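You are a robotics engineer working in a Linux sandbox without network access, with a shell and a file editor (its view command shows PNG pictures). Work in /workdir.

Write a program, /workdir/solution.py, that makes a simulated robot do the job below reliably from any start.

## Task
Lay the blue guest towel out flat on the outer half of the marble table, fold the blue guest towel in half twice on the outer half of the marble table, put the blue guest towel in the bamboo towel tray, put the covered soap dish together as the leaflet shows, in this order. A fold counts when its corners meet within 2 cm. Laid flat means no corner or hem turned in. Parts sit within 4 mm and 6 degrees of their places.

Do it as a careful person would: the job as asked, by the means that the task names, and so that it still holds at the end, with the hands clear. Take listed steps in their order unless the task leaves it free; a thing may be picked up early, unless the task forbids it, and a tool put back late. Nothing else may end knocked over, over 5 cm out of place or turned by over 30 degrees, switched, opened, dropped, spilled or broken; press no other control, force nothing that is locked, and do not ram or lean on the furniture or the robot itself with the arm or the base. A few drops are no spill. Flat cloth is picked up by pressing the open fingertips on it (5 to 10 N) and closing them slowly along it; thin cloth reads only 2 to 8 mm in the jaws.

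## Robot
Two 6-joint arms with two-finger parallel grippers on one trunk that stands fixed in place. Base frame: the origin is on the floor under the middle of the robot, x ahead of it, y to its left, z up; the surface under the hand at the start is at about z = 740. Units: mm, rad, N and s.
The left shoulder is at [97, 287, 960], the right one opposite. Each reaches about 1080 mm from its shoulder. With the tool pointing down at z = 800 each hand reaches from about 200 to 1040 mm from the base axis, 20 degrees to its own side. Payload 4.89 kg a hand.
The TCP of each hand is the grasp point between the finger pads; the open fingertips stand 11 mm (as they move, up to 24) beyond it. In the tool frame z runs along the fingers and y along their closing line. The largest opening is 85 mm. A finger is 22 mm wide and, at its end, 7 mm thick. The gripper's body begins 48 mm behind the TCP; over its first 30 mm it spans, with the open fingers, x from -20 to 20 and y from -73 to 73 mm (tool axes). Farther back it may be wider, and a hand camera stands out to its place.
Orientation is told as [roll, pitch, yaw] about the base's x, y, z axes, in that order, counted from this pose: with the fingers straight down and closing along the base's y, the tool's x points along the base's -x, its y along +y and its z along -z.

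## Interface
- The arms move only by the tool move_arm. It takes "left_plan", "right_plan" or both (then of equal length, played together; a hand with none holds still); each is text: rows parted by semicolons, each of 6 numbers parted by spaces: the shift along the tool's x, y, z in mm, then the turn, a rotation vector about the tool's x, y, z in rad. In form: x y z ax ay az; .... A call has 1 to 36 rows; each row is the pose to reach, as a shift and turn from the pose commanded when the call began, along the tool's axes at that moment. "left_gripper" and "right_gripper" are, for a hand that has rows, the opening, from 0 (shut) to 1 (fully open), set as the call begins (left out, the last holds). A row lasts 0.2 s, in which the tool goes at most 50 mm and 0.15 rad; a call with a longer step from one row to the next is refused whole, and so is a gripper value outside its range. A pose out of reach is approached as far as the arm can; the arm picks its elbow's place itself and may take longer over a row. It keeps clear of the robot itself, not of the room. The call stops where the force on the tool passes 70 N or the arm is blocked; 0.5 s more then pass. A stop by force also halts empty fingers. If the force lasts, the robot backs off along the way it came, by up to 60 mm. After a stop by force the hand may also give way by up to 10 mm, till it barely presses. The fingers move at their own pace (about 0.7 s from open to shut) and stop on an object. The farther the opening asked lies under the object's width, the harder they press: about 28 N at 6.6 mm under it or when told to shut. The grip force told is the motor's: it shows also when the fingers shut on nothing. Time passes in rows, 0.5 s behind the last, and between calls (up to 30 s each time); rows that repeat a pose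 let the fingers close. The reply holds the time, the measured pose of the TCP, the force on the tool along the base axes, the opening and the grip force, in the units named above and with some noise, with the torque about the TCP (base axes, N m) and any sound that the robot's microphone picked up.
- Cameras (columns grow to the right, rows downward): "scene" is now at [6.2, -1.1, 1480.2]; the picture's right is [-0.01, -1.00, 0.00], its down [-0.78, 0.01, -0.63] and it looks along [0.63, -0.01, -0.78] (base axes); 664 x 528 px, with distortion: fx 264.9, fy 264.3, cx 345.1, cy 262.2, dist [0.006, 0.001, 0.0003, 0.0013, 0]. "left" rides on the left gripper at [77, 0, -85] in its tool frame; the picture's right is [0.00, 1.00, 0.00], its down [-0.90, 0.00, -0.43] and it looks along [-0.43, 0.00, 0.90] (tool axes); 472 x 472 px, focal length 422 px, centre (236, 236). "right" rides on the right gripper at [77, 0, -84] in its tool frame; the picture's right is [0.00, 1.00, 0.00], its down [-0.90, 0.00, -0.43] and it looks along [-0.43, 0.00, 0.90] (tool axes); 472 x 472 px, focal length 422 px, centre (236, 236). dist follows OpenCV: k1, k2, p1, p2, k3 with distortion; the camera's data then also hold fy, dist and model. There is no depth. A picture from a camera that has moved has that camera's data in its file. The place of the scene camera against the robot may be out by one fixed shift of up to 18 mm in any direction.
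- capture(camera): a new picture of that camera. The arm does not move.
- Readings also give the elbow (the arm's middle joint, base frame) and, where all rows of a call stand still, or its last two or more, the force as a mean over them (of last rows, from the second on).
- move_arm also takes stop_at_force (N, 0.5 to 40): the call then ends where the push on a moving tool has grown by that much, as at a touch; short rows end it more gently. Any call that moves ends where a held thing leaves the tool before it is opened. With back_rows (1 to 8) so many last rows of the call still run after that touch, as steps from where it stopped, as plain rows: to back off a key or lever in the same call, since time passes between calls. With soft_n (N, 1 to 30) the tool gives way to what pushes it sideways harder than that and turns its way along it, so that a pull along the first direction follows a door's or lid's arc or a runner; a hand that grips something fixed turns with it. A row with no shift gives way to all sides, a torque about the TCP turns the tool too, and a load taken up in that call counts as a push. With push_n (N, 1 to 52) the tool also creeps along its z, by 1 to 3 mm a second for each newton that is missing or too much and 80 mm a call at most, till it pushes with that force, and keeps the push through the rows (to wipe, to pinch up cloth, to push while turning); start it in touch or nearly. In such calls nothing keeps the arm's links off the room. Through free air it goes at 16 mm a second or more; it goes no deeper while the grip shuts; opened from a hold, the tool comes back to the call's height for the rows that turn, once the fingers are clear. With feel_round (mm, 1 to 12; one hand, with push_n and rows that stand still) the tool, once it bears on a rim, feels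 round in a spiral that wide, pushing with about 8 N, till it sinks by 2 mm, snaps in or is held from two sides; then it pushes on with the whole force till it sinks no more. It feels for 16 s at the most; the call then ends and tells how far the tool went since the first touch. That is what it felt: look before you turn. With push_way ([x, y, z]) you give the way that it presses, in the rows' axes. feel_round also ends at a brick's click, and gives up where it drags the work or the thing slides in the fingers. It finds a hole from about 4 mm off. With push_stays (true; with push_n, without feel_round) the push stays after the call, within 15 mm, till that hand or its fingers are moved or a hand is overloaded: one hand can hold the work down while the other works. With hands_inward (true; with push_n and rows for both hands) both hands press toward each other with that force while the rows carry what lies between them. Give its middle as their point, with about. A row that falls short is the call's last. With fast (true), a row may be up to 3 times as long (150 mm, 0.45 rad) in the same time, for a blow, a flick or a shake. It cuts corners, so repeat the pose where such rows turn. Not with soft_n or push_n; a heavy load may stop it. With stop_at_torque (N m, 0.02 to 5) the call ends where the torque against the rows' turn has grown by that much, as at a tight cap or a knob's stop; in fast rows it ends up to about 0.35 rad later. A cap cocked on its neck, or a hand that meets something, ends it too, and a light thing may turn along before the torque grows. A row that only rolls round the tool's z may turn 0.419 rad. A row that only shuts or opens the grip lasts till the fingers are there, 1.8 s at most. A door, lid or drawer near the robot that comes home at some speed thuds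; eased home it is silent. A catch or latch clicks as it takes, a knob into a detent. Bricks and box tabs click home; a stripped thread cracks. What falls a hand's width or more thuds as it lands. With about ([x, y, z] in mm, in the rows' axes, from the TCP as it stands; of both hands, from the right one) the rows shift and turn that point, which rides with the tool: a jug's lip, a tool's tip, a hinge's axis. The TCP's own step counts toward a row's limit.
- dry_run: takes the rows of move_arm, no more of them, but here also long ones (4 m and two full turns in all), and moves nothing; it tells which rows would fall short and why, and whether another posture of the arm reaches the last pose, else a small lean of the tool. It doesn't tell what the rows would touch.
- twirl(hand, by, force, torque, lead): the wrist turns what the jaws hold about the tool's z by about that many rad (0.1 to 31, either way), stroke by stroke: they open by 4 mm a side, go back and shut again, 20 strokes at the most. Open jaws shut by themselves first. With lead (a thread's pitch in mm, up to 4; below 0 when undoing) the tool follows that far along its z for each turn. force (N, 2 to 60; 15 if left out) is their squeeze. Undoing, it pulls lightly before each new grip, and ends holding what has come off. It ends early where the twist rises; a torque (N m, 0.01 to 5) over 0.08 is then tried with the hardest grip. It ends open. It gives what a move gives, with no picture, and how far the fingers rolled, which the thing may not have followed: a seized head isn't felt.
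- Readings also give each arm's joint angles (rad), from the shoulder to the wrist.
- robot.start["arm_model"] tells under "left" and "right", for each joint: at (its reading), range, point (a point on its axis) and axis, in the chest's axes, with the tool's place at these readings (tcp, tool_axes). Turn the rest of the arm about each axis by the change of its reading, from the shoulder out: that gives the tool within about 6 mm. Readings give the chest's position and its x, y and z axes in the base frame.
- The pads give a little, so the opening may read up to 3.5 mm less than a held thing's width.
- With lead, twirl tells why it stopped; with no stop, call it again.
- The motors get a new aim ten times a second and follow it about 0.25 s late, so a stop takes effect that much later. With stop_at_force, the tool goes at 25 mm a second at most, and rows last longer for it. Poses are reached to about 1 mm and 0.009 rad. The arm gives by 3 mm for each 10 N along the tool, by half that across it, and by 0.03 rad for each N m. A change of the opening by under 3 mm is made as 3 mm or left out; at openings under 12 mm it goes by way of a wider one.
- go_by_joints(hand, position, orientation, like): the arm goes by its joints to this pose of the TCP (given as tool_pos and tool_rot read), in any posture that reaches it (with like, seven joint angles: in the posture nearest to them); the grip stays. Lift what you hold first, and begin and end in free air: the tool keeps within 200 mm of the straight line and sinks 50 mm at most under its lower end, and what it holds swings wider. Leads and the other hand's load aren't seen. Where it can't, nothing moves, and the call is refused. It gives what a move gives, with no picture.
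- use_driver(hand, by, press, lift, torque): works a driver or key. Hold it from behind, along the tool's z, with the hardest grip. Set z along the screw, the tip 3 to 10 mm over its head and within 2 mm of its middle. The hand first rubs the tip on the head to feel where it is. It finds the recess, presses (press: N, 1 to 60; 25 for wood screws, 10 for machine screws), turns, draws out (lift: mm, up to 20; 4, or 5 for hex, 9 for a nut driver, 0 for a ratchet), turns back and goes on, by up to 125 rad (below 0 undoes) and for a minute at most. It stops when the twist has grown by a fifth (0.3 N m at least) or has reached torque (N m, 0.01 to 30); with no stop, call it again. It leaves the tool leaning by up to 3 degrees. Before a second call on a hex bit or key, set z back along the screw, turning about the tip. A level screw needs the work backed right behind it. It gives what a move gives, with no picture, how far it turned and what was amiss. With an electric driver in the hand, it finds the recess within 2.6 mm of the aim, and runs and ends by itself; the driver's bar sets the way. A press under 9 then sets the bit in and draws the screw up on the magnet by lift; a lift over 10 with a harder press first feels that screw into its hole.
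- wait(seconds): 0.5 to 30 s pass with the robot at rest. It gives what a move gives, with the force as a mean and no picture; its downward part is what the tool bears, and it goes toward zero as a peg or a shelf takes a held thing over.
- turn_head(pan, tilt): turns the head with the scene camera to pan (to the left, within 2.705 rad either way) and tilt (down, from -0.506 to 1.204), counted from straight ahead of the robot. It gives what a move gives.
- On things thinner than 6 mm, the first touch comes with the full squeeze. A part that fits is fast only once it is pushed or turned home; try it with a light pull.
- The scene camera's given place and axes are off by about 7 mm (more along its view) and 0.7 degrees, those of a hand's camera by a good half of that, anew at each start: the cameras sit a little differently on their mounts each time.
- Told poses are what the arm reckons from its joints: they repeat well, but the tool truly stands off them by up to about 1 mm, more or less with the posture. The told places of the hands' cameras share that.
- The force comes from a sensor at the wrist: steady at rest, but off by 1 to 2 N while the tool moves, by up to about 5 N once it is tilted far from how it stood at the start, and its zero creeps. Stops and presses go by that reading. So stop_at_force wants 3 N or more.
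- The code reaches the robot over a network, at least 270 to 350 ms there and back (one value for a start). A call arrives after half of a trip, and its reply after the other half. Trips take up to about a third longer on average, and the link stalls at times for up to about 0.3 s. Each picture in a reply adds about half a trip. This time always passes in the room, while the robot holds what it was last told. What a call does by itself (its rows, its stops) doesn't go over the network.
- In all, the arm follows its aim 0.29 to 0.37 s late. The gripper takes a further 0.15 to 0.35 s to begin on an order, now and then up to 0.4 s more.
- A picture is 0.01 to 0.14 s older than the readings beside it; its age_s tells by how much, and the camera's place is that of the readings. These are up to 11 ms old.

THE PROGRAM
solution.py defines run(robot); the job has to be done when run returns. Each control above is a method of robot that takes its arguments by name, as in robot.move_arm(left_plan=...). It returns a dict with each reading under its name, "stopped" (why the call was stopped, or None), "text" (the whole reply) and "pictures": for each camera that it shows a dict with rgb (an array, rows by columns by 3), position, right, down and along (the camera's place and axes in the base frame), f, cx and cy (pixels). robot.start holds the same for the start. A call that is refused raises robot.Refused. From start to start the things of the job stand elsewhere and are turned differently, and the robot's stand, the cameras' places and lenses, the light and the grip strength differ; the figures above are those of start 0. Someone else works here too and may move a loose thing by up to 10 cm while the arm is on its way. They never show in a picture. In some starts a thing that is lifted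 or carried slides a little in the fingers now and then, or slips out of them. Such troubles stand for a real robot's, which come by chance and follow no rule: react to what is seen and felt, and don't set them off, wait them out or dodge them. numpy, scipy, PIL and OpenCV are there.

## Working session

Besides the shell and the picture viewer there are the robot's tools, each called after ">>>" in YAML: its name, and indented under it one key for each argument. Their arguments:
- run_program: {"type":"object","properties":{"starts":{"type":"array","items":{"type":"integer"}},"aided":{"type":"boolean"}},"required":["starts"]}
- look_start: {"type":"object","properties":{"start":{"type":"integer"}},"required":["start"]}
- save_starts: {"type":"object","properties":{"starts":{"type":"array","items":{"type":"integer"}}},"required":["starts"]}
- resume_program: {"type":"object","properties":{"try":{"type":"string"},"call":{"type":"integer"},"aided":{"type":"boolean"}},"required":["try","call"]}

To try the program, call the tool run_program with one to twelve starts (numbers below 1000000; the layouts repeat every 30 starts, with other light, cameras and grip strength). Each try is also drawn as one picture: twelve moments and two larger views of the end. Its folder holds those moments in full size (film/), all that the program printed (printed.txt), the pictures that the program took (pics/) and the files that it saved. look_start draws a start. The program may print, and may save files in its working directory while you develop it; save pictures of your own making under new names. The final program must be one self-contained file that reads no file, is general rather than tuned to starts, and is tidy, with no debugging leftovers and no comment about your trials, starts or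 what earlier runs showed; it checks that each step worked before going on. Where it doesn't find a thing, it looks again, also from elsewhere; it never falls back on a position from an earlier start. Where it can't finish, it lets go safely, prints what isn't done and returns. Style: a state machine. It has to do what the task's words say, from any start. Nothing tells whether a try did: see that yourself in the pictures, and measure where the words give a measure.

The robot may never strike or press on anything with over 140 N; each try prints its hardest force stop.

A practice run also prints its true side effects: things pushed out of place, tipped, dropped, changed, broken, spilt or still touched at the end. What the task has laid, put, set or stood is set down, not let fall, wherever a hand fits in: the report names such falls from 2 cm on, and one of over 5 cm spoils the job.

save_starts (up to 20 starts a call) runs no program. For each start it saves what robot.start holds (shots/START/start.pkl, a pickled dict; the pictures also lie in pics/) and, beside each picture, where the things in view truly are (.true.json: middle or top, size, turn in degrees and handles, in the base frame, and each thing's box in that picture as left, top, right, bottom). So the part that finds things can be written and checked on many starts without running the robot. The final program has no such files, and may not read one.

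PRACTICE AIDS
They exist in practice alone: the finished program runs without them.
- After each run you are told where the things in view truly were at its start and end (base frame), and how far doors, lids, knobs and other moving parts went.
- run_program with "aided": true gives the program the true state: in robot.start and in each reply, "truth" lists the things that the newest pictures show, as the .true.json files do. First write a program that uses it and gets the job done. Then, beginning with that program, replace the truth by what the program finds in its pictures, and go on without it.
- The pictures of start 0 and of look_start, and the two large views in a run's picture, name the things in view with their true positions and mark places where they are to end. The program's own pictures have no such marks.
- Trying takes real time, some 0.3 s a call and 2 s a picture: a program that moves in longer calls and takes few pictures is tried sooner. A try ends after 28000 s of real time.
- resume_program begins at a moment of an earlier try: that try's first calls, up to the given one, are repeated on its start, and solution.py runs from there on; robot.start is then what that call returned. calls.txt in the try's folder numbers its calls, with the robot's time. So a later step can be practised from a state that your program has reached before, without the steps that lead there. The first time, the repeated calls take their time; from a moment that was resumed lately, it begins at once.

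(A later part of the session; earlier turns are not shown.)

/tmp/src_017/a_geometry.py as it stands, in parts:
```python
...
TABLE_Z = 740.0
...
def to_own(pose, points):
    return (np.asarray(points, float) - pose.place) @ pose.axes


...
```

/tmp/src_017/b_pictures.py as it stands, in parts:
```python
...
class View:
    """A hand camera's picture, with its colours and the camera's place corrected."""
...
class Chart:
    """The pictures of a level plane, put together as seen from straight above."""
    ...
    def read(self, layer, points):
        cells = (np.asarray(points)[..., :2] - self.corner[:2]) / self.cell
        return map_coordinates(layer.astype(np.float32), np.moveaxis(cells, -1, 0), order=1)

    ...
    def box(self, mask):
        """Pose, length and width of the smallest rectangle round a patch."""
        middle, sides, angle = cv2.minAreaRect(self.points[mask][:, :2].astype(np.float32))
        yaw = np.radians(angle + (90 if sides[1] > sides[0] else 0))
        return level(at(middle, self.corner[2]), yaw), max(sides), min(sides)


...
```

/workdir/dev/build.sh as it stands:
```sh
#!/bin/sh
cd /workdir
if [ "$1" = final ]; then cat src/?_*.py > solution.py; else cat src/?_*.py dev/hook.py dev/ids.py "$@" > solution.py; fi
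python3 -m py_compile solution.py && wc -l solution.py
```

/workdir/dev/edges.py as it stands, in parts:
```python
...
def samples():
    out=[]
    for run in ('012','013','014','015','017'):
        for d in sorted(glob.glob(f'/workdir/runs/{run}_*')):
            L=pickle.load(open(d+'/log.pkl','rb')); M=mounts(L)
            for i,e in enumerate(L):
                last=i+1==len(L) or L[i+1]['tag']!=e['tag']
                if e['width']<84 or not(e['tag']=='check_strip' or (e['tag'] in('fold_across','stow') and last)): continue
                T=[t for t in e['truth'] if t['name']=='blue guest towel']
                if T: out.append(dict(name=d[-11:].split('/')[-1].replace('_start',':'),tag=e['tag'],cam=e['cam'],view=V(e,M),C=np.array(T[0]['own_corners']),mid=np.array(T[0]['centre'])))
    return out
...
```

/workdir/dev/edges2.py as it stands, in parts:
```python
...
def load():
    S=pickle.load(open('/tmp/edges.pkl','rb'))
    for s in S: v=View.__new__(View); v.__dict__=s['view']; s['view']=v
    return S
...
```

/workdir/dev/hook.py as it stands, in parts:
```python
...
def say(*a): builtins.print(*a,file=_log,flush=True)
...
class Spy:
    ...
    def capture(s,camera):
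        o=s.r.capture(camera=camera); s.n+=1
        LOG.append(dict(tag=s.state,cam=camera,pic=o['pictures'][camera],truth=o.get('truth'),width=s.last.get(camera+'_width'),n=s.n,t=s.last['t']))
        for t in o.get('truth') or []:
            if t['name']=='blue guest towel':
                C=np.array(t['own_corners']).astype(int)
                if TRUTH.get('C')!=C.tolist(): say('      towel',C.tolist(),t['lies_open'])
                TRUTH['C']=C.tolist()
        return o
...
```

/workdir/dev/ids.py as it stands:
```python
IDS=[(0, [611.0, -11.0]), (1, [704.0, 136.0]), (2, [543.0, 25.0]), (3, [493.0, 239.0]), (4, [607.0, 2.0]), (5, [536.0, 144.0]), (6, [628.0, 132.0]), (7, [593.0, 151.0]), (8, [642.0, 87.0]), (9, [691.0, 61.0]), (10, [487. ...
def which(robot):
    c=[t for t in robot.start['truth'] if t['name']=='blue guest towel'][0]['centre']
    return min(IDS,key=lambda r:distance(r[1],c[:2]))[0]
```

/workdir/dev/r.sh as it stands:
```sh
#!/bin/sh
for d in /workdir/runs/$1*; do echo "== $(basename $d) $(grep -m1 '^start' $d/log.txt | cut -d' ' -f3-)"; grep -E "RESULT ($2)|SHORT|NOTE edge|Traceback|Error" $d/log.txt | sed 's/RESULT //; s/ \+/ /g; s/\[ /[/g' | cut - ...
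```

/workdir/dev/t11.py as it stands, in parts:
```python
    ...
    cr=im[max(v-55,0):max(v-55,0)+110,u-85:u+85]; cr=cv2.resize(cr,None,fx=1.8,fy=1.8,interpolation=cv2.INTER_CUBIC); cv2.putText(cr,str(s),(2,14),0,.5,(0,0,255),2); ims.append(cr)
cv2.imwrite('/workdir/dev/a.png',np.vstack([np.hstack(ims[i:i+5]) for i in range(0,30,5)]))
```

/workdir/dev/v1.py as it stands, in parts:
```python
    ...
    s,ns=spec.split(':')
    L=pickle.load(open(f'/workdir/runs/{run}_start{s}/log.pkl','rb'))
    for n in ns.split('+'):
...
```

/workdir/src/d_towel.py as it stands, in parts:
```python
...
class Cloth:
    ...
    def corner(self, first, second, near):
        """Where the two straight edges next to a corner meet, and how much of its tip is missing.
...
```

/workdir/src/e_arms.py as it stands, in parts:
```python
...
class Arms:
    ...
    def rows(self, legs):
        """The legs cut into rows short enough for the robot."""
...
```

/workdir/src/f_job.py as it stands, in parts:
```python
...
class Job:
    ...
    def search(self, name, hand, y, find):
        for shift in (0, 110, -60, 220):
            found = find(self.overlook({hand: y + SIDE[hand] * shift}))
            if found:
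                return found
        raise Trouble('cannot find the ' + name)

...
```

```bash
cd /workdir && grep -v "^      " runs/018_start0/log.txt | cut -c1-330 | head -50; wc -l runs/018_start0/log.txt
```

```text
    NOTE half 134.0 [4, 4]
    NOTE half 134.0 [4, 4]
    NOTE half 208.0 [4, 4]
    NOTE half 208.0 [4, 4]
    NOTE half 235.0 [4, 4]
    NOTE half 134.0 [4, 4]
    NOTE half 134.0 [4, 4]
    NOTE half 208.0 [4, 4]
    NOTE half 208.0 [4, 4]
    NOTE half 235.0 [4, 4]
    NOTE half 134.0 [4, 4]
    NOTE half 134.0 [4, 4]
    NOTE half 208.0 [4, 4]
    NOTE half 208.0 [4, 4]
    NOTE half 235.0 [4, 4]
    NOTE half 134.0 [4, 4]
    NOTE half 134.0 [4, 4]
613,200 short- left hand would fall short: row 6 (row 6: the arm would meet the other arm; short by 10.0 mm and 0.0 rad; another posture of the arm reaches the last pose)
    NOTE half 208.0 [4, 4]
    NOTE half 208.0 [4, 4]
    NOTE half 235.0 [4, 4]
    NOTE half 134.0 [4, 4]
    NOTE half 134.0 [4, 4]
    NOTE half 208.0 [4, 4]
    NOTE half 208.0 [4, 4]
    NOTE half 235.0 [4, 4]
    NOTE half 134.0 [4, 4]
    NOTE half 134.0 [4, 4]
    NOTE half 208.0 [4, 4]
    NOTE half 208.0 [4, 4]
    NOTE half 235.0 [4, 4]
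    NOTE half 134.0 [4, 4]
    NOTE half 134.0 [4, 4]
    NOTE half 208.0 [4, 4]
    NOTE half 208.0 [4, 4]
    NOTE half 235.0 [4, 4]
wall 735.7546498775482
39 runs/018_start0/log.txt
```

```bash
cd /workdir && grep -A2 "fall short" runs/018_start0/log.txt | cut -c1-420
```

```text
613,200 short- left hand would fall short: row 6 (row 6: the arm would meet the other arm; short by 10.0 mm and 0.0 rad; another posture of the arm reaches the last pose)
       left 3:647,211,1174 4:663,284,1192 5:679,358,1210 6:695,432,1229 7:695,427,1192 8:695,417,1174 9:695,353,1164 10:695,293,1137 11:695,239,1095 12:695,185,1053 13:695,145,1003 14:695,105,953 15:695,66,904 16:695,30,858 17:695,-5,812 18:695,-33,783 19:695,-53,773
       right 3:379,211,1174 4:394,280,1190 5:409,349,1207 6:425,418,1224 7:426,415,1188 8:426,406,1171 9:428,346,1162 10:429,290,1137 11:430,237,1095 12:431,185,1053 13:431,145,1003 14:431,105,953 15:431,66,904 16:431,30,858 17:431,-5,812 18:431,-33,783 19:431,-53,773
```

```bash
cd /workdir && cat > dev/x10.py <<'EOF'
# force one redo: after the strip (1), the stack (2) or the stowing (3); stop at the next finished stack
VAR={2:1,5:2,6:3,8:1,9:2,11:3}
def SETUP(job,robot):
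    job.id=which(robot); job.force=VAR.get(job.id,2); job.forced=False; say('start',job.id,job.force)
def ROUTE(job,name,out):
    if name=='stow' and job.cloth: say('    in tray',to_own(job.tray,job.cloth.box.place))
    if job.arms.readings['t']>650: return None
    if not job.forced and out=={1:job.fold_across,2:job.slide_to_edge,3:job.return_tray}[job.force]:
        job.forced=True; say('FORCED'); return job.inspect_towel
    if job.forced and out==job.slide_to_edge: return None
    return out
EOF
dev/build.sh dev/x10.py
cat > dev/s.sh <<'EOF'
#!/bin/sh
# state sequence of a run, compact
for d in /workdir/runs/$1*; do echo "== $(basename $d) $(grep -m1 '^start' $d/log.txt | cut -d' ' -f3-): $(awk '/^ +[0-9]+ +[0-9.]+ /{t=$2} /^    whole/{printf "(%s)", $4} /NOTE half/{printf "(h%d)", $3} /NOTE pinched/{printf "(w%s)", $NF} /^!!/{printf " {%s}", substr($0,4,70)} /^Traceback/{printf " TRACEBACK"} /^FORCED/{printf " FORCED"} /^[a-z_]+ \(call/{printf " %s",$1} END{printf " t=%d", t}' $d/log.txt | sed 's/ survey find_surroundings//; s/ make_room/ m/g; s/inspect_towel/I/g; s/take_corners/T/g; s/lay_out/L/g; s/shake_out/SH/g; s/lay_in_line/LN/g; s/fold_lengthwise/F1/g; s/check_strip/c1/g; s/fold_across/F2/g; s/check_stack/c2/g; s/slide_to_edge/sl/g; s/return_tray/rt/g; s/find_dish/D/g; s/fetch_part/f/g; s/place_part/p/g; s/check_part/c/g; s/look_for_part/lk/g')"; done
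EOF
chmod +x dev/s.sh
```

```text
1832 solution.py
```

>>> run_program:
  starts: [2,5,6,8,9,11]
  aided: true

```text
start 2: the program ran to its end; ended at 651 s after 357 calls; force stops 0; side effects: gs tray was pushed out of place; picture: runs/019_start2/film.png
truly, at the start (base frame, mm): blue guest towel middle [543.0, 25.0, 761.0], its own corners [[640.0, -52.0, 743.0], [534.0, -12.0, 743.0], [422.0, -39.0, 785.0], [557.0, 190.0, 747.0]], 32% lying open; outer half of the marble table top [613.0, 50.0, 740.0], turned 90.0 degrees; tray top [544.0, -250.0, 746.0], turned -91.0 degrees; bamboo drain grid middle [474.0, 445.0, 759.0], turned -94.0 degrees; lavender guest soap middle [430.0, 302.0, 756.0], turned 62.0 degrees; lavender guest soap middle [507.0, 301.0, 757.0], turned -103.0 degrees; china soap dish cover middle [733.0, 405.0, 787.0], turned -90.0 degrees; china soap dish middle [620.0, 405.0, 758.0], turned -90.0 degrees; soap board middle [608.0, 405.0, 744.0], turned -90.0 degrees; bamboo towel tray middle [544.0, -250.0, 754.0], turned -91.0 degrees
truly, at the end (base frame, mm): blue guest towel middle [607.0, 59.0, 746.0], its own corners [[534.0, 298.0, 743.0], [376.0, 48.0, 746.0], [731.0, -178.0, 743.0], [649.0, 55.0, 743.0]], 74% lying open; outer half of the marble table top [613.0, 50.0, 740.0], turned 90.0 degrees; tray top [542.0, -442.0, 746.0], turned -91.0 degrees; bamboo drain grid middle [474.0, 445.0, 759.0], turned -94.0 degrees; lavender guest soap middle [430.0, 301.0, 756.0], turned 62.0 degrees; lavender guest soap middle [507.0, 301.0, 757.0], turned -103.0 degrees; china soap dish cover middle [733.0, 405.0, 787.0], turned -90.0 degrees; china soap dish middle [620.0, 405.0, 758.0], turned -90.0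 degrees; soap board middle [608.0, 405.0, 744.0], turned -90.0 degrees; bamboo towel tray middle [542.0, -442.0, 754.0], turned -91.0 degrees; soap dish leaflet middle [934.0, 183.0, 873.0], turned -85.0 degrees
Not done: lay the towel out flat
Not done: fold the towel in half
Not done: fold the towel in half again
Not done: put the towel in the tray
Not done: put the soap dish together

start 5: the program ran to its end; ended at 657 s after 337 calls; force stops 1, the hardest at 70 N; side effects: gs tray was pushed out of place; picture: runs/019_start5/film.png
truly, at the start (base frame, mm): blue guest towel middle [536.0, 144.0, 759.0], its own corners [[632.0, 55.0, 743.0], [519.0, 100.0, 743.0], [409.0, 86.0, 786.0], [563.0, 300.0, 747.0]], 32% lying open; outer half of the marble table top [563.0, 100.0, 740.0], turned 90.0 degrees; tray top [481.0, -254.0, 746.0], turned -88.0 degrees; bamboo drain grid middle [404.0, 487.0, 759.0], turned 55.0 degrees; lavender guest soap middle [463.0, 357.0, 758.0], turned -44.0 degrees; lavender guest soap middle [623.0, 350.0, 756.0], turned 175.0 degrees; china soap dish cover middle [738.0, 530.0, 784.0], turned 143.0 degrees; china soap dish middle [570.0, 455.0, 758.0], turned -90.0 degrees; soap board middle [558.0, 455.0, 744.0], turned -90.0 degrees; bamboo towel tray middle [481.0, -254.0, 754.0], turned -88.0 degrees
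truly, at the end (base frame, mm): blue guest towel middle [518.0, 23.0, 743.0], its own corners [[372.0, 247.0, 743.0], [670.0, 244.0, 743.0], [657.0, -199.0, 743.0], [369.0, -194.0, 743.0]], 100% lying open; outer half of the marble table top [563.0, 100.0, 740.0], turned 90.0 degrees; tray top [482.0, -393.0, 746.0], turned -88.0 degrees; bamboo drain grid middle [404.0, 487.0, 759.0], turned 55.0 degrees; lavender guest soap middle [465.0, 363.0, 759.0], turned -43.0 degrees; lavender guest soap middle [623.0, 349.0, 756.0], turned 175.0 degrees; china soap dish cover middle [738.0, 530.0, 784.0], turned 143.0 degrees
Interrupted: stopped in row 5 (right hand): the force on the tool passed its limit at 70 N (the readings are from after the stop); the commanded pose is now the measured one
Interrupted: the right hand fell short
Not done: fold the towel in half
Not done: fold the towel in half again
Not done: put the towel in the tray
Not done: put the soap dish together

start 6: the program ran to its end; ended at 356 s after 188 calls; force stops 0; side effects: gs tray was pushed out of place; picture: runs/019_start6/film.png
truly, at the start (base frame, mm): blue guest towel middle [628.0, 132.0, 761.0], its own corners [[727.0, 54.0, 743.0], [616.0, 92.0, 743.0], [497.0, 71.0, 779.0], [646.0, 296.0, 747.0]], 32% lying open; outer half of the marble table top [663.0, 100.0, 740.0], turned 90.0 degrees; tray top [580.0, -259.0, 746.0], turned -88.0 degrees; bamboo drain grid middle [515.0, 523.0, 755.0], turned -21.0 degrees; lavender guest soap middle [509.0, 373.0, 759.0], turned -68.0 degrees; lavender guest soap middle [578.0, 405.0, 759.0], turned -93.0 degrees; china soap dish cover middle [840.0, 537.0, 784.0], turned -75.0 degrees; bamboo towel tray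 middle [580.0, -259.0, 754.0], turned -88.0 degrees; soap board middle [658.0, 455.0, 744.0], turned -90.0 degrees; china soap dish middle [670.0, 455.0, 758.0], turned -90.0 degrees
truly, at the end (base frame, mm): blue guest towel middle [570.0, -23.0, 753.0], its own corners [[505.0, -130.0, 762.0], [505.0, -121.0, 764.0], [498.0, -125.0, 744.0], [508.0, -137.0, 749.0]], 27% lying open; outer half of the marble table top [663.0, 100.0, 740.0], turned 90.0 degrees; tray top [579.0, -376.0, 746.0], turned -88.0 degrees; bamboo drain grid middle [515.0, 523.0, 755.0], turned -21.0 degrees; lavender guest soap middle [509.0, 373.0, 759.0], turned -68.0 degrees; lavender guest soap middle [578.0, 405.0, 759.0], turned -93.0 degrees; china soap dish cover middle [840.0, 537.0, 784.0], turned -75.0 degrees; bamboo towel tray middle [579.0, -376.0, 754.0], turned -88.0 degrees; china soap dish middle [670.0, 455.0, 758.0], turned -90.0 degrees; soap board middle [658.0, 455.0, 744.0], turned -90.0 degrees
Not done: put the towel in the tray
Not done: put the soap dish together

start 8: the program ran to its end; ended at 427 s after 228 calls; force stops 0; side effects: none; picture: runs/019_start8/film.png
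truly, at the start (base frame, mm): blue guest towel middle [642.0, 87.0, 758.0], its own corners [[737.0, -3.0, 743.0], [626.0, 43.0, 743.0], [477.0, 54.0, 764.0], [673.0, 255.0, 747.0]], 36% lying open; tray top [598.0, -330.0, 746.0], turned -90.0 degrees; bamboo drain grid middle [523.0, 496.0, 758.0], turned -164.0 degrees; lavender guest soap middle [530.0, 384.0, 759.0], turned -152.0 degrees; lavender guest soap middle [769.0, 312.0, 759.0], turned 31.0 degrees; china soap dish cover middle [808.0, 489.0, 786.0], turned 30.0 degrees; china soap dish middle [670.0, 405.0, 758.0], turned -90.0 degrees; soap board middle [658.0, 405.0, 744.0], turned -90.0 degrees; bamboo towel tray middle [598.0, -330.0, 754.0], turned -90.0 degrees
truly, at the end (base frame, mm): blue guest towel middle [688.0, 14.0, 748.0], its own corners [[609.0, -176.0, 746.0], [646.0, -175.0, 743.0], [634.0, 233.0, 743.0], [606.0, 222.0, 750.0]], 50% lying open; outer half of the marble table top [663.0, 50.0, 740.0], turned 90.0 degrees; tray top [598.0, -329.0, 746.0], turned -90.0 degrees; bamboo drain grid middle [523.0, 496.0, 758.0], turned -164.0 degrees; lavender guest soap middle [530.0, 384.0, 759.0], turned -152.0 degrees; lavender guest soap middle [769.0, 312.0, 759.0], turned 31.0 degrees; china soap dish cover middle [808.0, 489.0, 786.0], turned 30.0 degrees; bamboo towel tray middle [598.0, -329.0, 754.0], turned -90.0 degrees
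Giving up: could not bring out the corners of the towel
Not done: lay the towel out flat
Not done: fold the towel in half
Not done: fold the towel in half again
Not done: put the towel in the tray
Not done: put the soap dish together

start 9: the program ran to its end; ended at 661 s after 320 calls; force stops 0; side effects: gs tray was pushed out of place; picture: runs/019_start9/film.png
truly, at the start (base frame, mm): blue guest towel middle [691.0, 61.0, 762.0], its own corners [[785.0, -17.0, 743.0], [676.0, 23.0, 742.0], [586.0, -12.0, 774.0], [717.0, 216.0, 747.0]], 28% lying open; outer half of the marble table top [663.0, 100.0, 740.0], turned 90.0 degrees; tray top [578.0, -280.0, 746.0], turned -90.0 degrees; bamboo drain grid middle [510.0, 515.0, 759.0], turned 135.0 degrees; lavender guest soap middle [477.0, 353.0, 756.0], turned -160.0 degrees; lavender guest soap middle [552.0, 362.0, 759.0], turned -107.0 degrees; china soap dish cover middle [798.0, 515.0, 787.0], turned 9.0 degrees; china soap dish middle [670.0, 455.0, 758.0], turned -90.0 degrees; soap board middle [658.0, 455.0, 744.0], turned -90.0 degrees; bamboo towel tray middle [578.0, -280.0, 754.0], turned -90.0 degrees
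truly, at the end (base frame, mm): blue guest towel middle [624.0, 73.0, 747.0], its own corners [[539.0, 294.0, 743.0], [523.0, 162.0, 744.0], [611.0, -169.0, 751.0], [660.0, -100.0, 743.0]], 55% lying open; outer half of the marble table top [663.0, 100.0, 740.0], turned 90.0 degrees; tray top [579.0, -389.0, 746.0], turned -90.0 degrees; bamboo drain grid middle [510.0, 515.0, 759.0], turned 135.0 degrees; lavender guest soap middle [477.0, 353.0, 756.0], turned -160.0 degrees; lavender guest soap middle [552.0, 362.0, 759.0], turned -107.0 degrees; china soap dish cover middle [798.0, 515.0, 787.0], turned 9.0 degrees; soap dish leaflet middle [976.0, 108.0, 873.0], turned -71.0 degrees; bamboo towel tray middle [579.0, -389.0, 754.0], turned -90.0 degrees; china soap dish middle [670.0, 455.0, 758.0], turned -90.0 degrees; soap board middle [658.0, 455.0, 744.0], turned -90.0 degrees
Interrupted: the left hand fell short
Not done: lay the towel out flat
Not done: fold the towel in half
Not done: fold the towel in half again
Not done: put the towel in the tray
Not done: put the soap dish together

start 11: the program ran to its end; ended at 651 s after 340 calls; force stops 0; side effects: gs tray was pushed out of place; picture: runs/019_start11/film.png
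truly, at the start (base frame, mm): blue guest towel middle [548.0, 130.0, 758.0], its own corners [[655.0, 51.0, 746.0], [538.0, 81.0, 743.0], [414.0, 53.0, 768.0], [547.0, 288.0, 747.0]], 33% lying open; outer half of the marble table top [563.0, 150.0, 740.0], turned 90.0 degrees; tray top [496.0, -232.0, 746.0], turned -91.0 degrees; bamboo drain grid middle [412.0, 586.0, 755.0], turned -180.0 degrees; lavender guest soap middle [377.0, 405.0, 756.0], turned -73.0 degrees; lavender guest soap middle [443.0, 499.0, 759.0], turned 159.0 degrees; china soap dish cover middle [683.0, 505.0, 787.0], turned -90.0 degrees; soap dish leaflet middle [800.0, 154.0, 873.0], turned -73.0 degrees; china soap dish middle [570.0, 505.0, 758.0], turned -90.0 degrees; soap board middle [558.0, 505.0, 744.0], turned -90.0 degrees; bamboo towel tray middle [496.0, -232.0, 754.0], turned -91.0 degrees
truly, at the end (base frame, mm): blue guest towel middle [608.0, 112.0, 747.0], its own corners [[619.0, 312.0, 743.0], [555.0, 288.0, 743.0], [620.0, -139.0, 743.0], [532.0, -45.0, 743.0]], 55% lying open; outer half of the marble table top [563.0, 150.0, 740.0], turned 90.0 degrees; tray top [498.0, -342.0, 746.0], turned -91.0 degrees; lavender guest soap middle [377.0, 405.0, 756.0], turned -73.0 degrees; lavender guest soap middle [443.0, 499.0, 759.0], turned 159.0 degrees; china soap dish cover middle [683.0, 505.0, 787.0], turned -90.0 degrees; soap dish leaflet middle [827.0, 155.0, 873.0], turned -80.0 degrees; china soap dish middle [570.0, 505.0, 758.0], turned -90.0 degrees; soap board middle [558.0, 505.0, 744.0], turned -90.0 degrees; bamboo towel tray middle [498.0, -342.0, 754.0], turned -91.0 degrees
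Not done: lay the towel out flat
Not done: fold the towel in half
Not done: fold the towel in half again
Not done: put the towel in the tray
Not done: put the soap dish together
```

```bash
cd /workdir; dev/s.sh 019; dev/r.sh 019 "F1|F2|stow" | cut -c1-110; grep -h -E "stack [0-9]|striplength| strip " runs/019*/log.txt | sed 's/NOTE //; s/\[.*\]//' | tr -s ' ' | tr '\n' ';'
```

```text
== 019_start11 3:  m m I(0.320) T L(h120) I(0.969) F1 c1 F2 c2 sl stow c2 FORCED I(0.244) SH I(0.237) SH(w10.4) LN I(0.287) SH(w4.4) LN I(0.669) T L(h120) I(0.945) T L(h200) I(0.967) T I(0.940) T I(0.952) T L(h199) I(0.973) F1 I(0.961) F1 c1 I(0.486) SH I(0.487) SH I(0.488) SH(w5.2) LN I(0.549) T L(h213) I(0.516) T {Not done: lay the towel out flat} {Not done: fold the towel in half} {Not done: fold the towel in half again} {Not done: put the towel in the tray} {Not done: put the soap dish together} t=651
== 019_start2 1:  m m I(0.308) T L(h124) I(0.966) F1 c1 FORCED I(0.493) SH(w3.6) LN I(0.375) T I(0.381) T L(h113) I(0.412) T I(0.411) T I(0.410) T I(0.410) SH(w2.8) LN I(0.384) T I(0.380) T L(h179) I(0.689) T I(0.688) T I(0.688) T I(0.688) SH I(0.688) SH I(0.708) SH I(0.717) SH I(0.716) SH I(0.718) SH I(0.717) SH I(0.714) SH {Not done: lay the towel out flat} {Not done: fold the towel in half} {Not done: fold the towel in half again} {Not done: put the towel in the tray} {Not done: put the soap dish together} t=650
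== 019_start5 2:  m m I(0.309) T L(h125) LN {Interrupted: stopped in row 5 (right hand): the force on the tool pass} recover LN {Interrupted: the right hand fell short} recover LN I(0.459) T L(h213) I(0.795) T I(0.824) T L(h198) I(0.978) F1 c1 F2 c2 FORCED I(0.257) SH(w3.2) LN I(0.500) T L(h88) LN I(0.533) T L(h138) I(0.701) T I(0.702) T I(0.701) T I(0.701) T I(0.701) SH I(0.706) SH(w8.4) LN I(0.346) T I(0.348) T L(h103) LN I(0.484) T L(h200) I(0.820) T L(h124) I(0.981) {Not done: fold the towel in half} {Not done: fold the towel in half again} {Not done: put the towel in the tray} {Not done: put the soap dish together} t=656
== 019_start6 3:  m m I(0.311) T L(h121) I(0.968) F1 c1 F2 c2 sl stow c2 FORCED I(0.250) SH(w2.8) LN I(0.472) T I(0.465) T L(h201) I(0.970) F1 c1 F2 c2 {Not done: put the towel in the tray} {Not done: put the soap dish together} t=355
== 019_start8 1:  m m I(0.345) T L(h120) I(0.963) F1 c1 FORCED I(0.489) SH I(0.487) SH I(0.480) SH I(0.480) SH I(0.480) SH I(0.482) SH(w2.8) LN I(0.441) T L(h195) I(0.505) SH I(0.506) SH I(0.505) SH I(0.507) SH I(0.505) SH {Giving up: could not bring out the corners of the towel} finish {Not done: lay the towel out flat} {Not done: fold the towel in half} {Not done: fold the towel in half again} {Not done: put the towel in the tray} {Not done: put the soap dish together} t=427
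== 019_start9 2:  m m I(0.255) T L(h123) I(0.958) F1 c1 F2 c2 FORCED I(0.255) SH(w10.5) LN I(0.248) SH(w10.7) LN I(0.253) T I(0.257) T L(h86) LN I(0.276) T L(h93) LN I(0.325) T L(h94) LN I(0.282) T L(h87) LN I(0.251) SH(w6.7) LN {Interrupted: the left hand fell short} recover I(0.446) T I(0.467) T I(0.500) T I(0.512) T I(0.512) T I(0.522) SH I(0.523) SH I(0.524) SH {Not done: lay the towel out flat} {Not done: fold the towel in half} {Not done: fold the towel in half again} {Not done: put the towel in the tray} {Not done: put the soap dish together} t=661
== 019_start11 3
F1 left [3 -13 16] right [-3 -8 11] base [394 352 743] [367 -89 743]
F2 [-3 -8 7] [-11 -1 7] [-8 8 17] base [365 -67 743] spread 17
 NOTE edge 349.0 [315.3 59.2 753. ]
stow [-3 -8 5] [-12 1 5] [-13 11 15] base [445 -456 749] spread 21
F1 left [-6 -11 14] right [23 -4 41] base [396 311 743] [399 -114 743]
== 019_start2 1
F1 left [-8 -13 11] right [-1 -15 10] base [416 254 743] [412 -185 743]
== 019_start5 2
 SHORT right [421. -417.7 1060. ] [427.6 -397.3 1038.9] [2.1 1.7 0.7] [-19.6 -19.5 0. 121.1 100.8 87.4 -54.7]
F1 left [-5 -15 15] right [2 -16 6] base [386 282 743] [401 -153 749]
F2 [3 -15 4] [5 -13 10] [11 -3 19] base [394 -133 743] spread 15
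== 019_start6 3
F1 left [-8 -11 9] right [-2 -11 11] base [485 316 743] [464 -128 743]
F2 [-3 -11 6] [-5 -7 11] [3 3 18] base [461 -107 743] spread 15
 NOTE edge 448.5 [417.3 61.2 753. ]
stow [-10 -18 0] [-15 -15 4] [-18 -2 14] base [527 -483 749] spread 21
F1 left [-2 -12 11] right [11 -12 12] base [503 295 747] [502 -142 745]
F2 [10 -12 5] [7 -5 18] [7 4 20] base [498 -125 744] spread 16
== 019_start8 1
F1 left [-6 -16 10] right [-1 -13 12] base [494 243 743] [484 -203 743]
== 019_start9 2
F1 left [-5 -13 7] right [0 -15 9] base [483 304 743] [489 -138 744]
F2 [-1 -15 5] [-3 -14 11] [2 -1 18] base [483 -118 743] spread 15
 SHORT left [618.1 281.1 776. ] [616.8 290.2 783.8] [0.7 -0.6 -0.3] [-0.1 29.6 0. 111. 140. 90.7 -0.5]
 SHORT left [618.1 281.1 776. ] [621.1 280.4 786.1] [-1.1 -0.1 -0.1] [0.1 29.7 0. 110.4 140.1 88.9 0. ]
 SHORT left [621.2 281.3 831.1] [618.6 280.9 817.8] [1. 0. -0.] [0.5 26.1 0. 109.8 135.7 89.9 0.4]
 left strip 3.2 144.3; right strip 2.5 145.6; striplength 450.5; stack 226.3 155.6 True; stack 222.9 155.8 True; left strip 15.5 148.2; right strip 10.4 141.1; left strip 11.5 146.8; right strip 4.3 143.6; striplength 454.3; left strip 14.2 141.9; right strip 1.6 142.2; striplength 451.2; stack 230.1 152.8 True; left strip 12.4 145.5; right strip 5.2 143.7; striplength 459.2; stack 229.4 152.2 True; stack 229.0 150.0 True; left strip 5.8 143.1; right strip 10.1 143.0; striplength 458.0; stack 231.9 155.6 True; left strip 7.6 145.5; right strip 4.4 144.3; striplength 459.2; left strip 8.2 147.0; right strip 4.7 143.0; striplength 461.0; stack 233.1 149.2 True;
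```

```bash
cd /workdir && cat dev/lib.py | head -40; cat > dev/v3.py <<'EOF'
# charts of every inspect_towel look with true corners and chosen tips: RUN starts [from] [count]
from lib import *
import re
run=sys.argv[1]; rows=[]; a=int(sys.argv[3]) if len(sys.argv)>3 else 0; cnt=int(sys.argv[4]) if len(sys.argv)>4 else 99
for s in sys.argv[2].split(','):
    d=f'/workdir/runs/{run}_start{s}'; L=pickle.load(open(d+'/log.pkl','rb')); T=open(d+'/log.txt').read()
    front,limit=map(float,re.search(r'front (\d+) limit (\d+)',T).groups())
    G=[]; 
    for e in L:
        if e['tag']=='inspect_towel':
            if G and e['n']-G[-1][-1]['n']<=3: G[-1].append(e)
            else: G.append([e])
    info=re.findall(r'^    whole.*',T,re.M)
    for i,g in list(enumerate(G))[a:a+cnt]:
        V=[View(e['pic']) for e in g]; ch=Chart(V,(front+200,limit-290),(480,640),TABLE_Z+6,2.0)
        im=np.ascontiguousarray(np.clip(ch.rgb*1.15,0,255).astype(np.uint8)[::-1,::-1]); H,W=im.shape[:2]
        px=lambda p:(int(W-1-(p[1]-ch.corner[1])/2),int(H-1-(p[0]-ch.corner[0])/2))
        C=[t for e in g for t in e['truth'] or [] if t['name']=='blue guest towel']
        if C:
            for k,p in enumerate(C[-1]['own_corners']): cv2.putText(im,str(k),(px(p)[0]-4,px(p)[1]+5),0,.45,(255,0,0),1)
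        if i<len(info):
            for m in re.findall(r'array\(\[([^\]]*)\]',info[i]): cv2.circle(im,px([float(x) for x in m.split(',')]),8,(0,160,0),1)
        cv2.putText(im,f'{s}:{i}',(2,12),0,.45,(0,0,0),1); rows.append(cv2.resize(im,None,fx=.8,fy=.8,interpolation=cv2.INTER_AREA))
k=6
while len(rows)%k: rows.append(rows[0]*0)
cv2.imwrite('/workdir/dev/a.png',np.vstack([np.hstack(rows[i:i+k]) for i in range(0,len(rows),k)])[...,::-1])
EOF
cd dev && python3 v3.py 019 2,9
```

```text
import sys,glob,pickle,time
sys.path.insert(0,'/workdir/dev')
for _f in sorted(glob.glob('/workdir/src/[a-e]_*.py')): exec(compile(open(_f).read(),_f,'exec'))
from cam import logs,get,thing,label,mont,save
np.set_printoptions(precision=2,suppress=True,linewidth=200)
def mounts(L,start=None):
    M={}
    for h in HANDS:
        c=[calibrate(e['pic']) for e in L if e['cam']==h and e['width']>84][:3]
        if start is not None: c.append(calibrate(pickle.load(open(f'/workdir/shots/{start}/start.pkl','rb'))['pictures'][h]))
        M[h]=max(c,key=lambda c:c.share)
    return M
def V(e,M): return View(e['pic'],M[e['cam']],e['width'])
def draw(view,items,k=2,crop=None):
    im=cv2.resize((255*(np.clip(view.rgb,0,255)/255)**.7).astype(np.uint8),None,fx=k,fy=k,interpolation=cv2.INTER_CUBIC)
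    for shape,pose in items:
        for pts,px,n,ch,c in shape.outline(view,pose):
            for p in px: cv2.circle(im,tuple(np.rint((p+.5)*k-.5).astype(int)),0 if k<3 else 1,(255,0,0),-1)
    if crop:
        c=np.clip(((view.project(to_base(items[0][1],items[0][0].size*UP/2))+.5)*k).astype(int),crop//2,472*k-crop//2); im=im[c[1]-crop//2:c[1]+crop//2,c[0]-crop//2:c[0]+crop//2]
    return im
def show(ch): return np.clip(ch.rgb[::-1,::-1],0,255).astype(np.uint8).copy()
def px(ch,p):
    c=(np.asarray(p)[:2]-ch.corner[:2])/ch.cell
    return int(round(ch.rgb.shape[1]-1-c[1])),int(round(ch.rgb.shape[0]-1-c[0]))
```

View /workdir/dev/a.png

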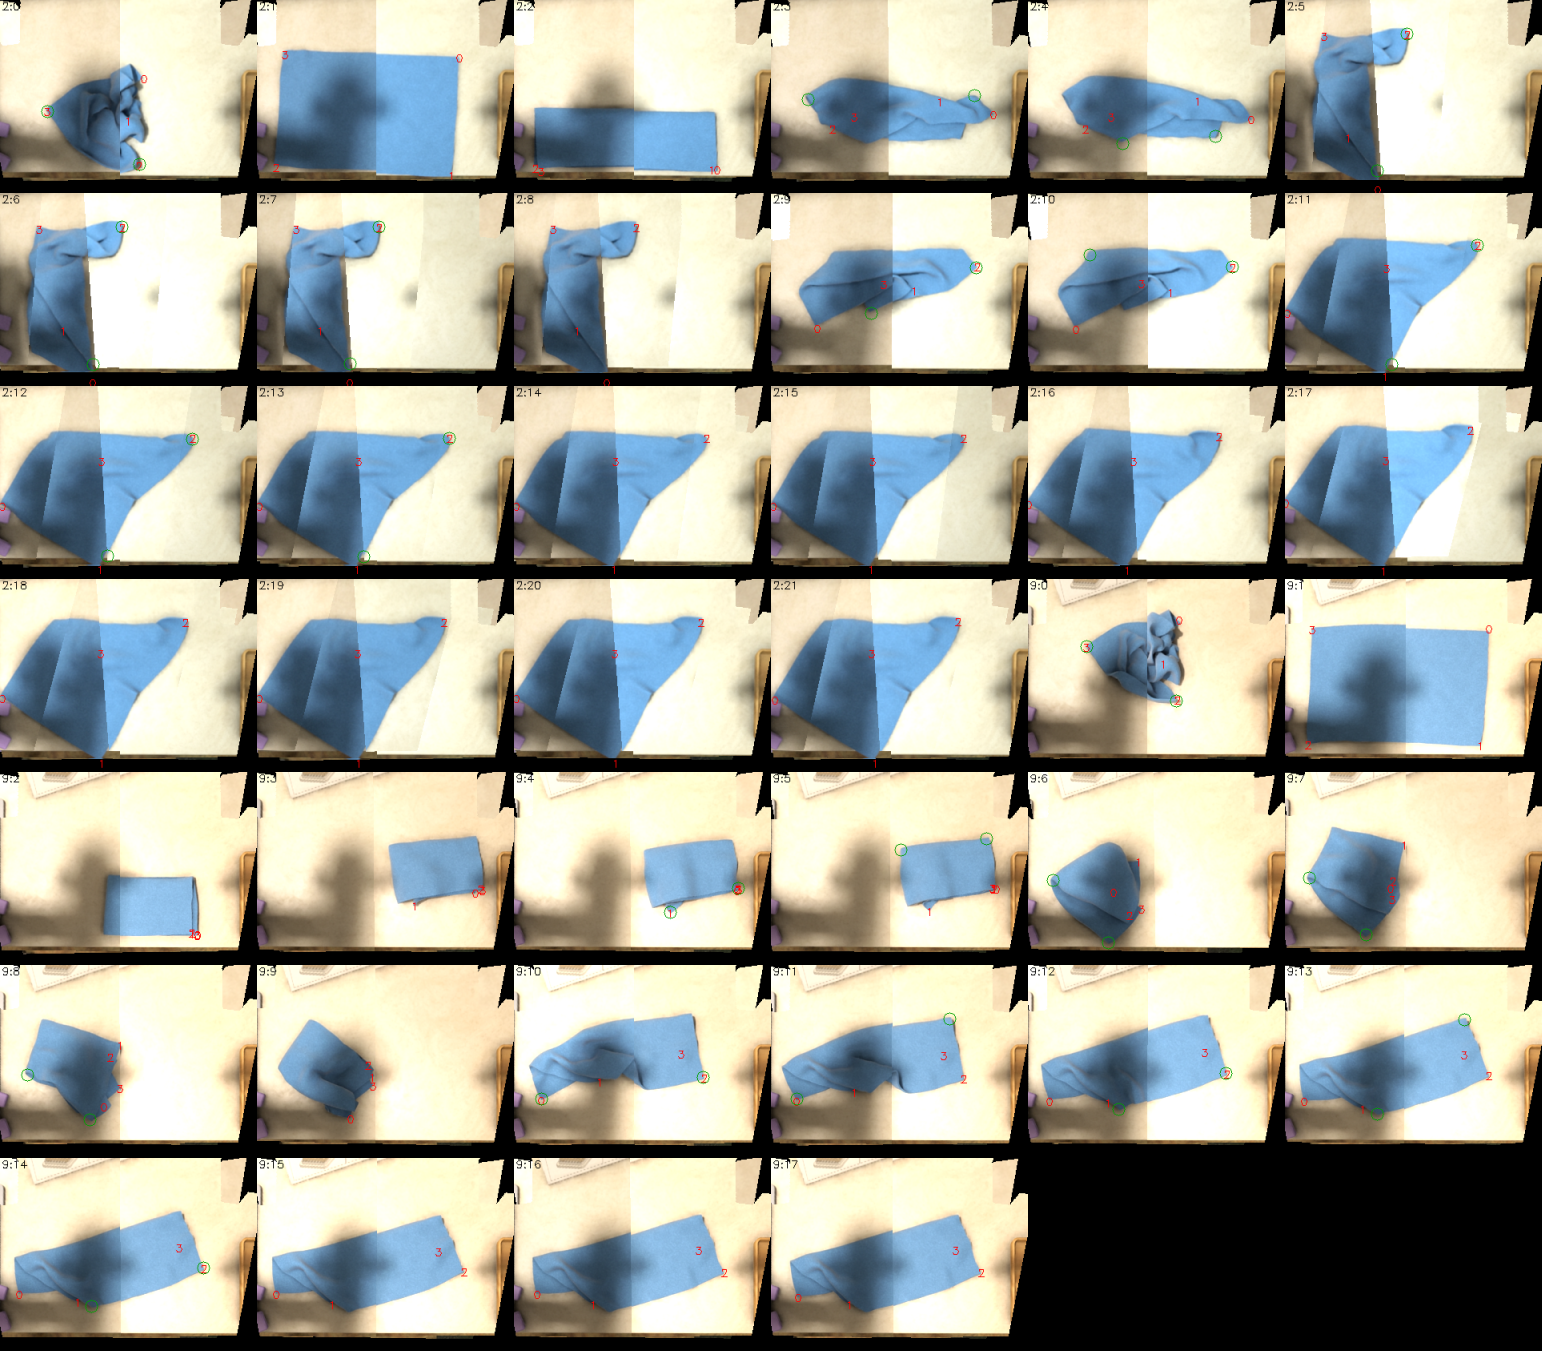

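```bash
cd /workdir && c() { sed 's/ \+/ /g; s/\[ /[/g' | cut -c1-175; }; echo "--8 SH"; sed -n '/FORCED/,$p' runs/019_start8/log.txt | grep -v towel | sed -n '5,14p' | c; echo "--2 T"; sed -n '/area 0.689/,$p' runs/019_start2/log.txt | head -14 | c; echo "--5"; sed -n '/^lay_out/,$p' runs/019_start5/log.txt | grep -v TEXT | head -16 | c
```

```text
--8 SH
 60 107.0 9 l [515.9 494.7 1060.9] F[0 0 1] w85.0 
 61 109.3 6 r [510.2 -189.7 941.4] F[0 0 0] w84.7 
 62 111.8 4 r [510.1 -189.5 801.2] F[0 0 0] w39.9 
 63 113.4 3 r [510.2 -189.7 794.6] F[0 0 1] w39.9 push_n 
 64 115.0 3 r [510.4 -189.5 788.1] F[-1 0 0] w39.9 push_n 
 65 116.6 3 r [510.2 -189.5 781.3] F[0 0 1] w39.9 push_n 
 66 118.2 3 r [510.3 -189.4 776. ] F[0 0 0] w39.9 push_n 
 67 121.3 2 r [510.7 -189.3 770.2] F[-2 0 7] w0.0 push_n 
 68 124.3 1 r [510.3 -189.5 771.6] F[0 0 0] w39.9 
 69 126.0 3 r [510.2 -189.4 812.7] F[0 0 0] w39.9 
--2 T
 whole False area 0.689 flaw inf fill 0.70 [(array([407.6, 39.8, 746.5]), np.float32(0.37)), (array([704.6, -174.7, 746.5]), np.float32(0.28))]
take_corners (call 185)
 186 384.6 18 l [421.9 48.7 908.4] F[0 1 1] w84.8 | r [697.7 -159.7 909.7] F[0 0 1] w85.2 
inspect_towel (call 188)
 189 390.2 17 l [551.3 149.9 1171.2] F[-1 0 1] w84.8 
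 190 392.8 8 l [551.4 150. 1171. ] F[0 0 0] w84.8 | r [552.1 -132.9 1171.6] F[0 0 0] w85.2 
 193 395.8 3 l [563.8 222.9 1171.6] F[0 -1 0] w84.8 | r [564.6 -59. 1172. ] F[0 0 1] w85.2 
 whole False area 0.688 flaw inf fill 0.70 [(array([410.4, 38.5, 746.5]), np.float32(0.38)), (array([702.9, -174.5, 746.5]), np.float32(0.28))]
take_corners (call 195)
 196 402.2 18 l [422.4 48.4 910.8] F[0 0 0] w84.8 | r [696.8 -158.5 909.9] F[0 0 1] w85.2 
inspect_towel (call 198)
 199 407.8 17 l [551.2 149.9 1171.3] F[0 0 0] w84.8 
 200 410.4 8 l [550.3 149.6 1171.7] F[0 0 0] w84.8 | r [551.6 -132.3 1171.9] F[0 -1 0] w85.2 
 203 413.4 3 l [563.9 223. 1171.5] F[0 0 0] w84.8 | r [563.4 -60.2 1171.5] F[0 -1 0] w85.2 
--5
lay_out (call 26)
 27 50.9 16 l [529.2 181.8 1169.9] F[0 0 -1] w4.8 | r [405.5 1.2 1170.9] F[0 0 0] w2.8 
 28 53.0 9 l [538.1 194.4 1170.4] F[-1 -2 -1] w4.8 | r [396.1 -11.4 1171.9] F[1 2 0] w2.8 stop_at_force stopped in row 6 (left hand): the force on the tool changed by as much 
 NOTE half 125.2 [4.8, 2.8]
lay_in_line (call 28)
 29 54.1 1 r [396.1 -11.1 1203.7] F[2 3 -1] w2.8 
 30 56.0 9 l [495.5 296.6 1138.5] F[1 0 -1] w3.6 stopped in row 5 (right hand): the force on the tool passed its limit at 70 N (the readings are from after the
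!! Interrupted: stopped in row 5 (right hand): the force on the tool passed its limit at 70 N (the readings are from after the stop); the commanded pose is now the measured on
recover (call 30)
lay_in_line (call 30)
 31 57.6 2 l [494.9 296.5 1203.9] F[0 0 -1] w3.2 
 32 60.6 10 r [427.6 -397.3 1038.9] F[0 0 0] w0.0 
 SHORT right [421. -417.7 1060. ] [427.6 -397.3 1038.9] [2.1 1.7 0.7] [-19.6 -19.5 0. 121.1 100.8 87.4 -54.7]
!! Interrupted: the right hand fell short
recover (call 32)
lay_in_line (call 32)
```

```bash
cd /workdir && c() { sed 's/RESULT //; s/ \+/ /g; s/\[ /[/g' | cut -c1-110; }; for r in 019_start6 019_start11 017_start0 017_start20 017_start29; do echo "-- $r"; grep -E "RESULT (F2|slide|round|clamped|hanging|laid|stow)" runs/$r/log.txt | head -7 | c; done; grep -h TEXT runs/019_start5/log.txt runs/019_start9/log.txt | sed 's/.*right_elbow//' | cut -c1-200;  grep -h TEXT runs/019_start5/log.txt | grep -o "[a-z]*_gripper_force: [0-9.]*"
```

```text
-- 019_start6
F2 [-3 -11 6] [-5 -7 11] [3 3 18] base [461 -107 743] spread 15
slide_to_edge [-7 -11 7] [-9 -7 12] [-8 4 26] base [424 71 718] spread 15
round [-9 -8 7] [-11 -12 11] [-17 -15 33] base [427 94 715] spread 23
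clamped [-10 -11 11] [-12 -15 13] [-16 -20 30] base [427 95 749] spread 26
hanging [-9 0 16] [-7 0 21] [-14 7 33] base [626 -204 1024] spread 16
laid [-9 -10 12] [-7 -14 17] [-14 -17 31] base [526 -456 766] spread 22
stow [-10 -18 0] [-15 -15 4] [-18 -2 14] base [527 -483 749] spread 21
-- 019_start11
F2 [-3 -8 7] [-11 -1 7] [-8 8 17] base [365 -67 743] spread 17
slide_to_edge [-4 -8 7] [-12 -2 6] [-13 7 17] base [328 65 736] spread 17
round [-5 -8 7] [-12 -3 5] [-13 6 17] base [328 66 736] spread 16
clamped [-2 -10 10] [-13 -6 9] [-12 0 10] base [327 71 767] spread 14
hanging [0 2 13] [-12 4 9] [-11 9 4] base [556 -173 1052] spread 14
laid [-1 -10 12] [-12 -4 9] [-12 2 9] base [444 -436 787] spread 16
stow [-3 -8 5] [-12 1 5] [-13 11 15] base [445 -456 749] spread 21
-- 017_start0
F2 [-1 -9 6] [1 -23 10] [0 -12 19] base [425 -228 743] spread 23
slide_to_edge [-7 -9 9] [-6 -22 13] [-10 -12 22] base [373 8 721] spread 23
round [-8 -8 10] [-4 -14 10] [-12 -11 29] base [371 9 722] spread 16
clamped [-6 -12 11] [-4 -24 23] [-9 -18 24] base [367 14 752] spread 24
hanging [-5 0 17] [-2 4 35] [-7 7 27] base [571 -309 1028] spread 10
laid [-6 -11 13] [-4 -21 27] [-9 -13 26] base [468 -562 770] spread 21
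stow [-1 -13 5] [-1 -23 9] [-7 -13 20] base [464 -574 749] spread 23
-- 017_start20
F2 [-2 -10 6] [-5 -11 11] [-1 4 18] base [423 -80 744] spread 16
slide_to_edge [-4 -10 6] [-8 -11 10] [-8 4 18] base [372 136 724] spread 15
round [-2 -4 4] [-12 -18 19] [-11 -3 28] base [371 145 723] spread 22
clamped [1 -3 3] [-8 -25 19] [-9 -11 20] base [369 147 757] spread 26
hanging [2 0 6] [-7 -3 33] [-8 8 21] base [569 -169 1036] spread 13
laid [3 -4 5] [-7 -25 26] [-8 -9 22] base [468 -427 774] spread 26
stow [-2 -11 2] [-4 -13 11] [-7 4 19] base [459 -452 749] spread 17
-- 017_start29
F2 [-1 -14 3] [-3 -42 6] [1 -19 14] base [530 -212 743] spread 42
slide_to_edge [-5 -14 6] [-6 -40 2] [-7 -19 17] base [473 15 722] spread 40
round [-5 -14 8] [3 -16 -1] [-8 -20 20] base [471 16 723] spread 22
clamped [-5 -7 18] [7 -7 16] [-12 -17 35] base [468 9 741] spread 21
hanging [-6 9 16] [6 8 17] [-11 13 36] base [672 -329 1016] spread 18
laid [-5 -2 23] [6 -3 22] [-12 -13 41] base [571 -575 751] spread 21
stow [-6 -14 4] [-16 -40 0] [-15 -22 12] base [570 -575 749] spread 43
: [-71.1, -366.0, 1361.0] / right joints allow a turn about the tool's z of: [4.014, -2.094] / chest position: [0.2, 0.1, 959.9] / chest axes: 
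: [16.1, -398.8, 1382.1] / left joints allow a turn about 
: [19.9, -400.7, 1383.0] / left joints allow a turn about the tool's 
: [19.9, -400.7, 1383.0] / left joints allow a turn about the tool's z of: [2.967, -2.967] / chest position: [0.1, 0.1, 959.9] / chest axes: [[1
left_gripper_force: 42.5
right_gripper_force: 34.9
```

```bash
cd /workdir && c() { sed 's/ \+/ /g; s/\[ /[/g' | cut -c1-150; }; grep -B7 -A3 -m1 "SHORT" runs/019_start9/log.txt | grep -v TEXT | c; echo; sed -n '/^fold_lengthwise/,$p' runs/019_start11/log.txt | awk '/^fold_lengthwise/{n++} n==3' | head -22 | c
```

```text
lay_in_line (call 130)
 131 270.4 1 r [574.3 6.9 1169.5] F[0 0 0] w45.1 
 132 271.9 3 r [578. 5.1 1213.6] F[0 0 0] w45.1 
 133 273.0 1 l [551.6 180.8 1202.6] F[0 0 -2] w4.0 
 134 277.0 11 r [519.5 -421.5 1065.3] F[0 0 0] w45.1 
 135 284.4 32 l [616.5 289.6 780.9] F[-1 -3 10] w4.0 
 136 287.4 1 l [616.8 290.2 783.8] F[-1 0 -1] w44.7 
 SHORT left [618.1 281.1 776. ] [616.8 290.2 783.8] [0.7 -0.6 -0.3] [-0.1 29.6 0. 111. 140. 90.7 -0.5]
 137 289.0 3 l [616.4 288.8 821. ] F[0 0 -1] w45.1 
inspect_towel (call 137)

fold_lengthwise (call 238)
 239 476.7 14 l [526.2 315.8 1036.8] F[1 0 0] w85.1 | r [536.1 -109. 1037.2] F[0 -1 -1] w85.1 
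 NOTE corners [(array([670.1, 325.3, 746.5]), array([389.3, 324.8, 746.5])), (array([676.5, -108.5, 746.5]), array([396.6, -117. , 746.5]))]
 242 479.6 5 l [656.2 305.8 891.1] F[1 0 0] w44.0 | r [662.9 -92. 890.4] F[-1 0 0] w44.4 
 243 481.4 4 l [656.2 305.5 771.7] F[-2 -1 5] w44.0 | r [662.6 -92. 770.5] F[0 1 0] w44.4 
 244 482.9 3 l [656.8 305.5 769.2] F[-1 0 4] w44.4 | r [663. -91.8 764.6] F[0 -1 7] w45.1 push_n 
 245 485.6 2 l [656.4 305.3 767. ] F[0 -1 7] w4.8 | r [662.2 -91.6 767.1] F[1 2 6] w4.8 push_n 
 246 489.1 13 l [506. 302.5 856.9] F[0 -2 -1] w4.8 | r [511.1 -104.3 857. ] F[1 2 0] w4.8 
 towel [[502, 320, 832], [399, 322, 743], [409, -119, 743], [508, -117, 837]] 0.52
 NOTE left S0 [397.1 324. 746.5] 147.9 46.5 46.5
 NOTE right S0 [407.8 -117.3 746.5] 145.0 48.3 48.3
 249 491.9 4 l [477. 298.4 821.4] F[0 -2 -1] w4.8 | r [489.2 -109.2 820.2] F[0 3 0] w4.8 
 towel [[474, 316, 797], [399, 322, 743], [409, -119, 743], [487, -121, 800]] 0.52
 NOTE left S1 [397.8 323.2 746.5] 143.7
 towel [[474, 316, 797], [399, 322, 743], [409, -119, 743], [487, -122, 800]] 0.52
 NOTE right S1 [407.9 -117.3 746.5] 144.9
 252 495.0 6 l [445.1 297.1 780.6] F[1 -3 1] w4.8 | r [457.1 -113. 780.6] F[1 4 1] w4.8 
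 NOTE end [array([445. , 297.1, 756.7]), array([457.2, -113. , 756.7])]
 253 497.4 1 l [444.5 298.3 779.7] F[1 0 0] w50.0 | r [457. -112.9 780.7] F[1 1 -1] w49.6 
 254 499.1 4 l [432.7 297.3 824.4] F[0 0 0] w50.0 | r [444.4 -113.8 824.4] F[1 0 -1] w49.6 
check_strip (call 254)
 255 500.8 4 l [484.3 289. 944.1] F[0 0 -1] w85.1 | r [491.3 -78.4 943.7] F[1 0 -1] w85.1 
```

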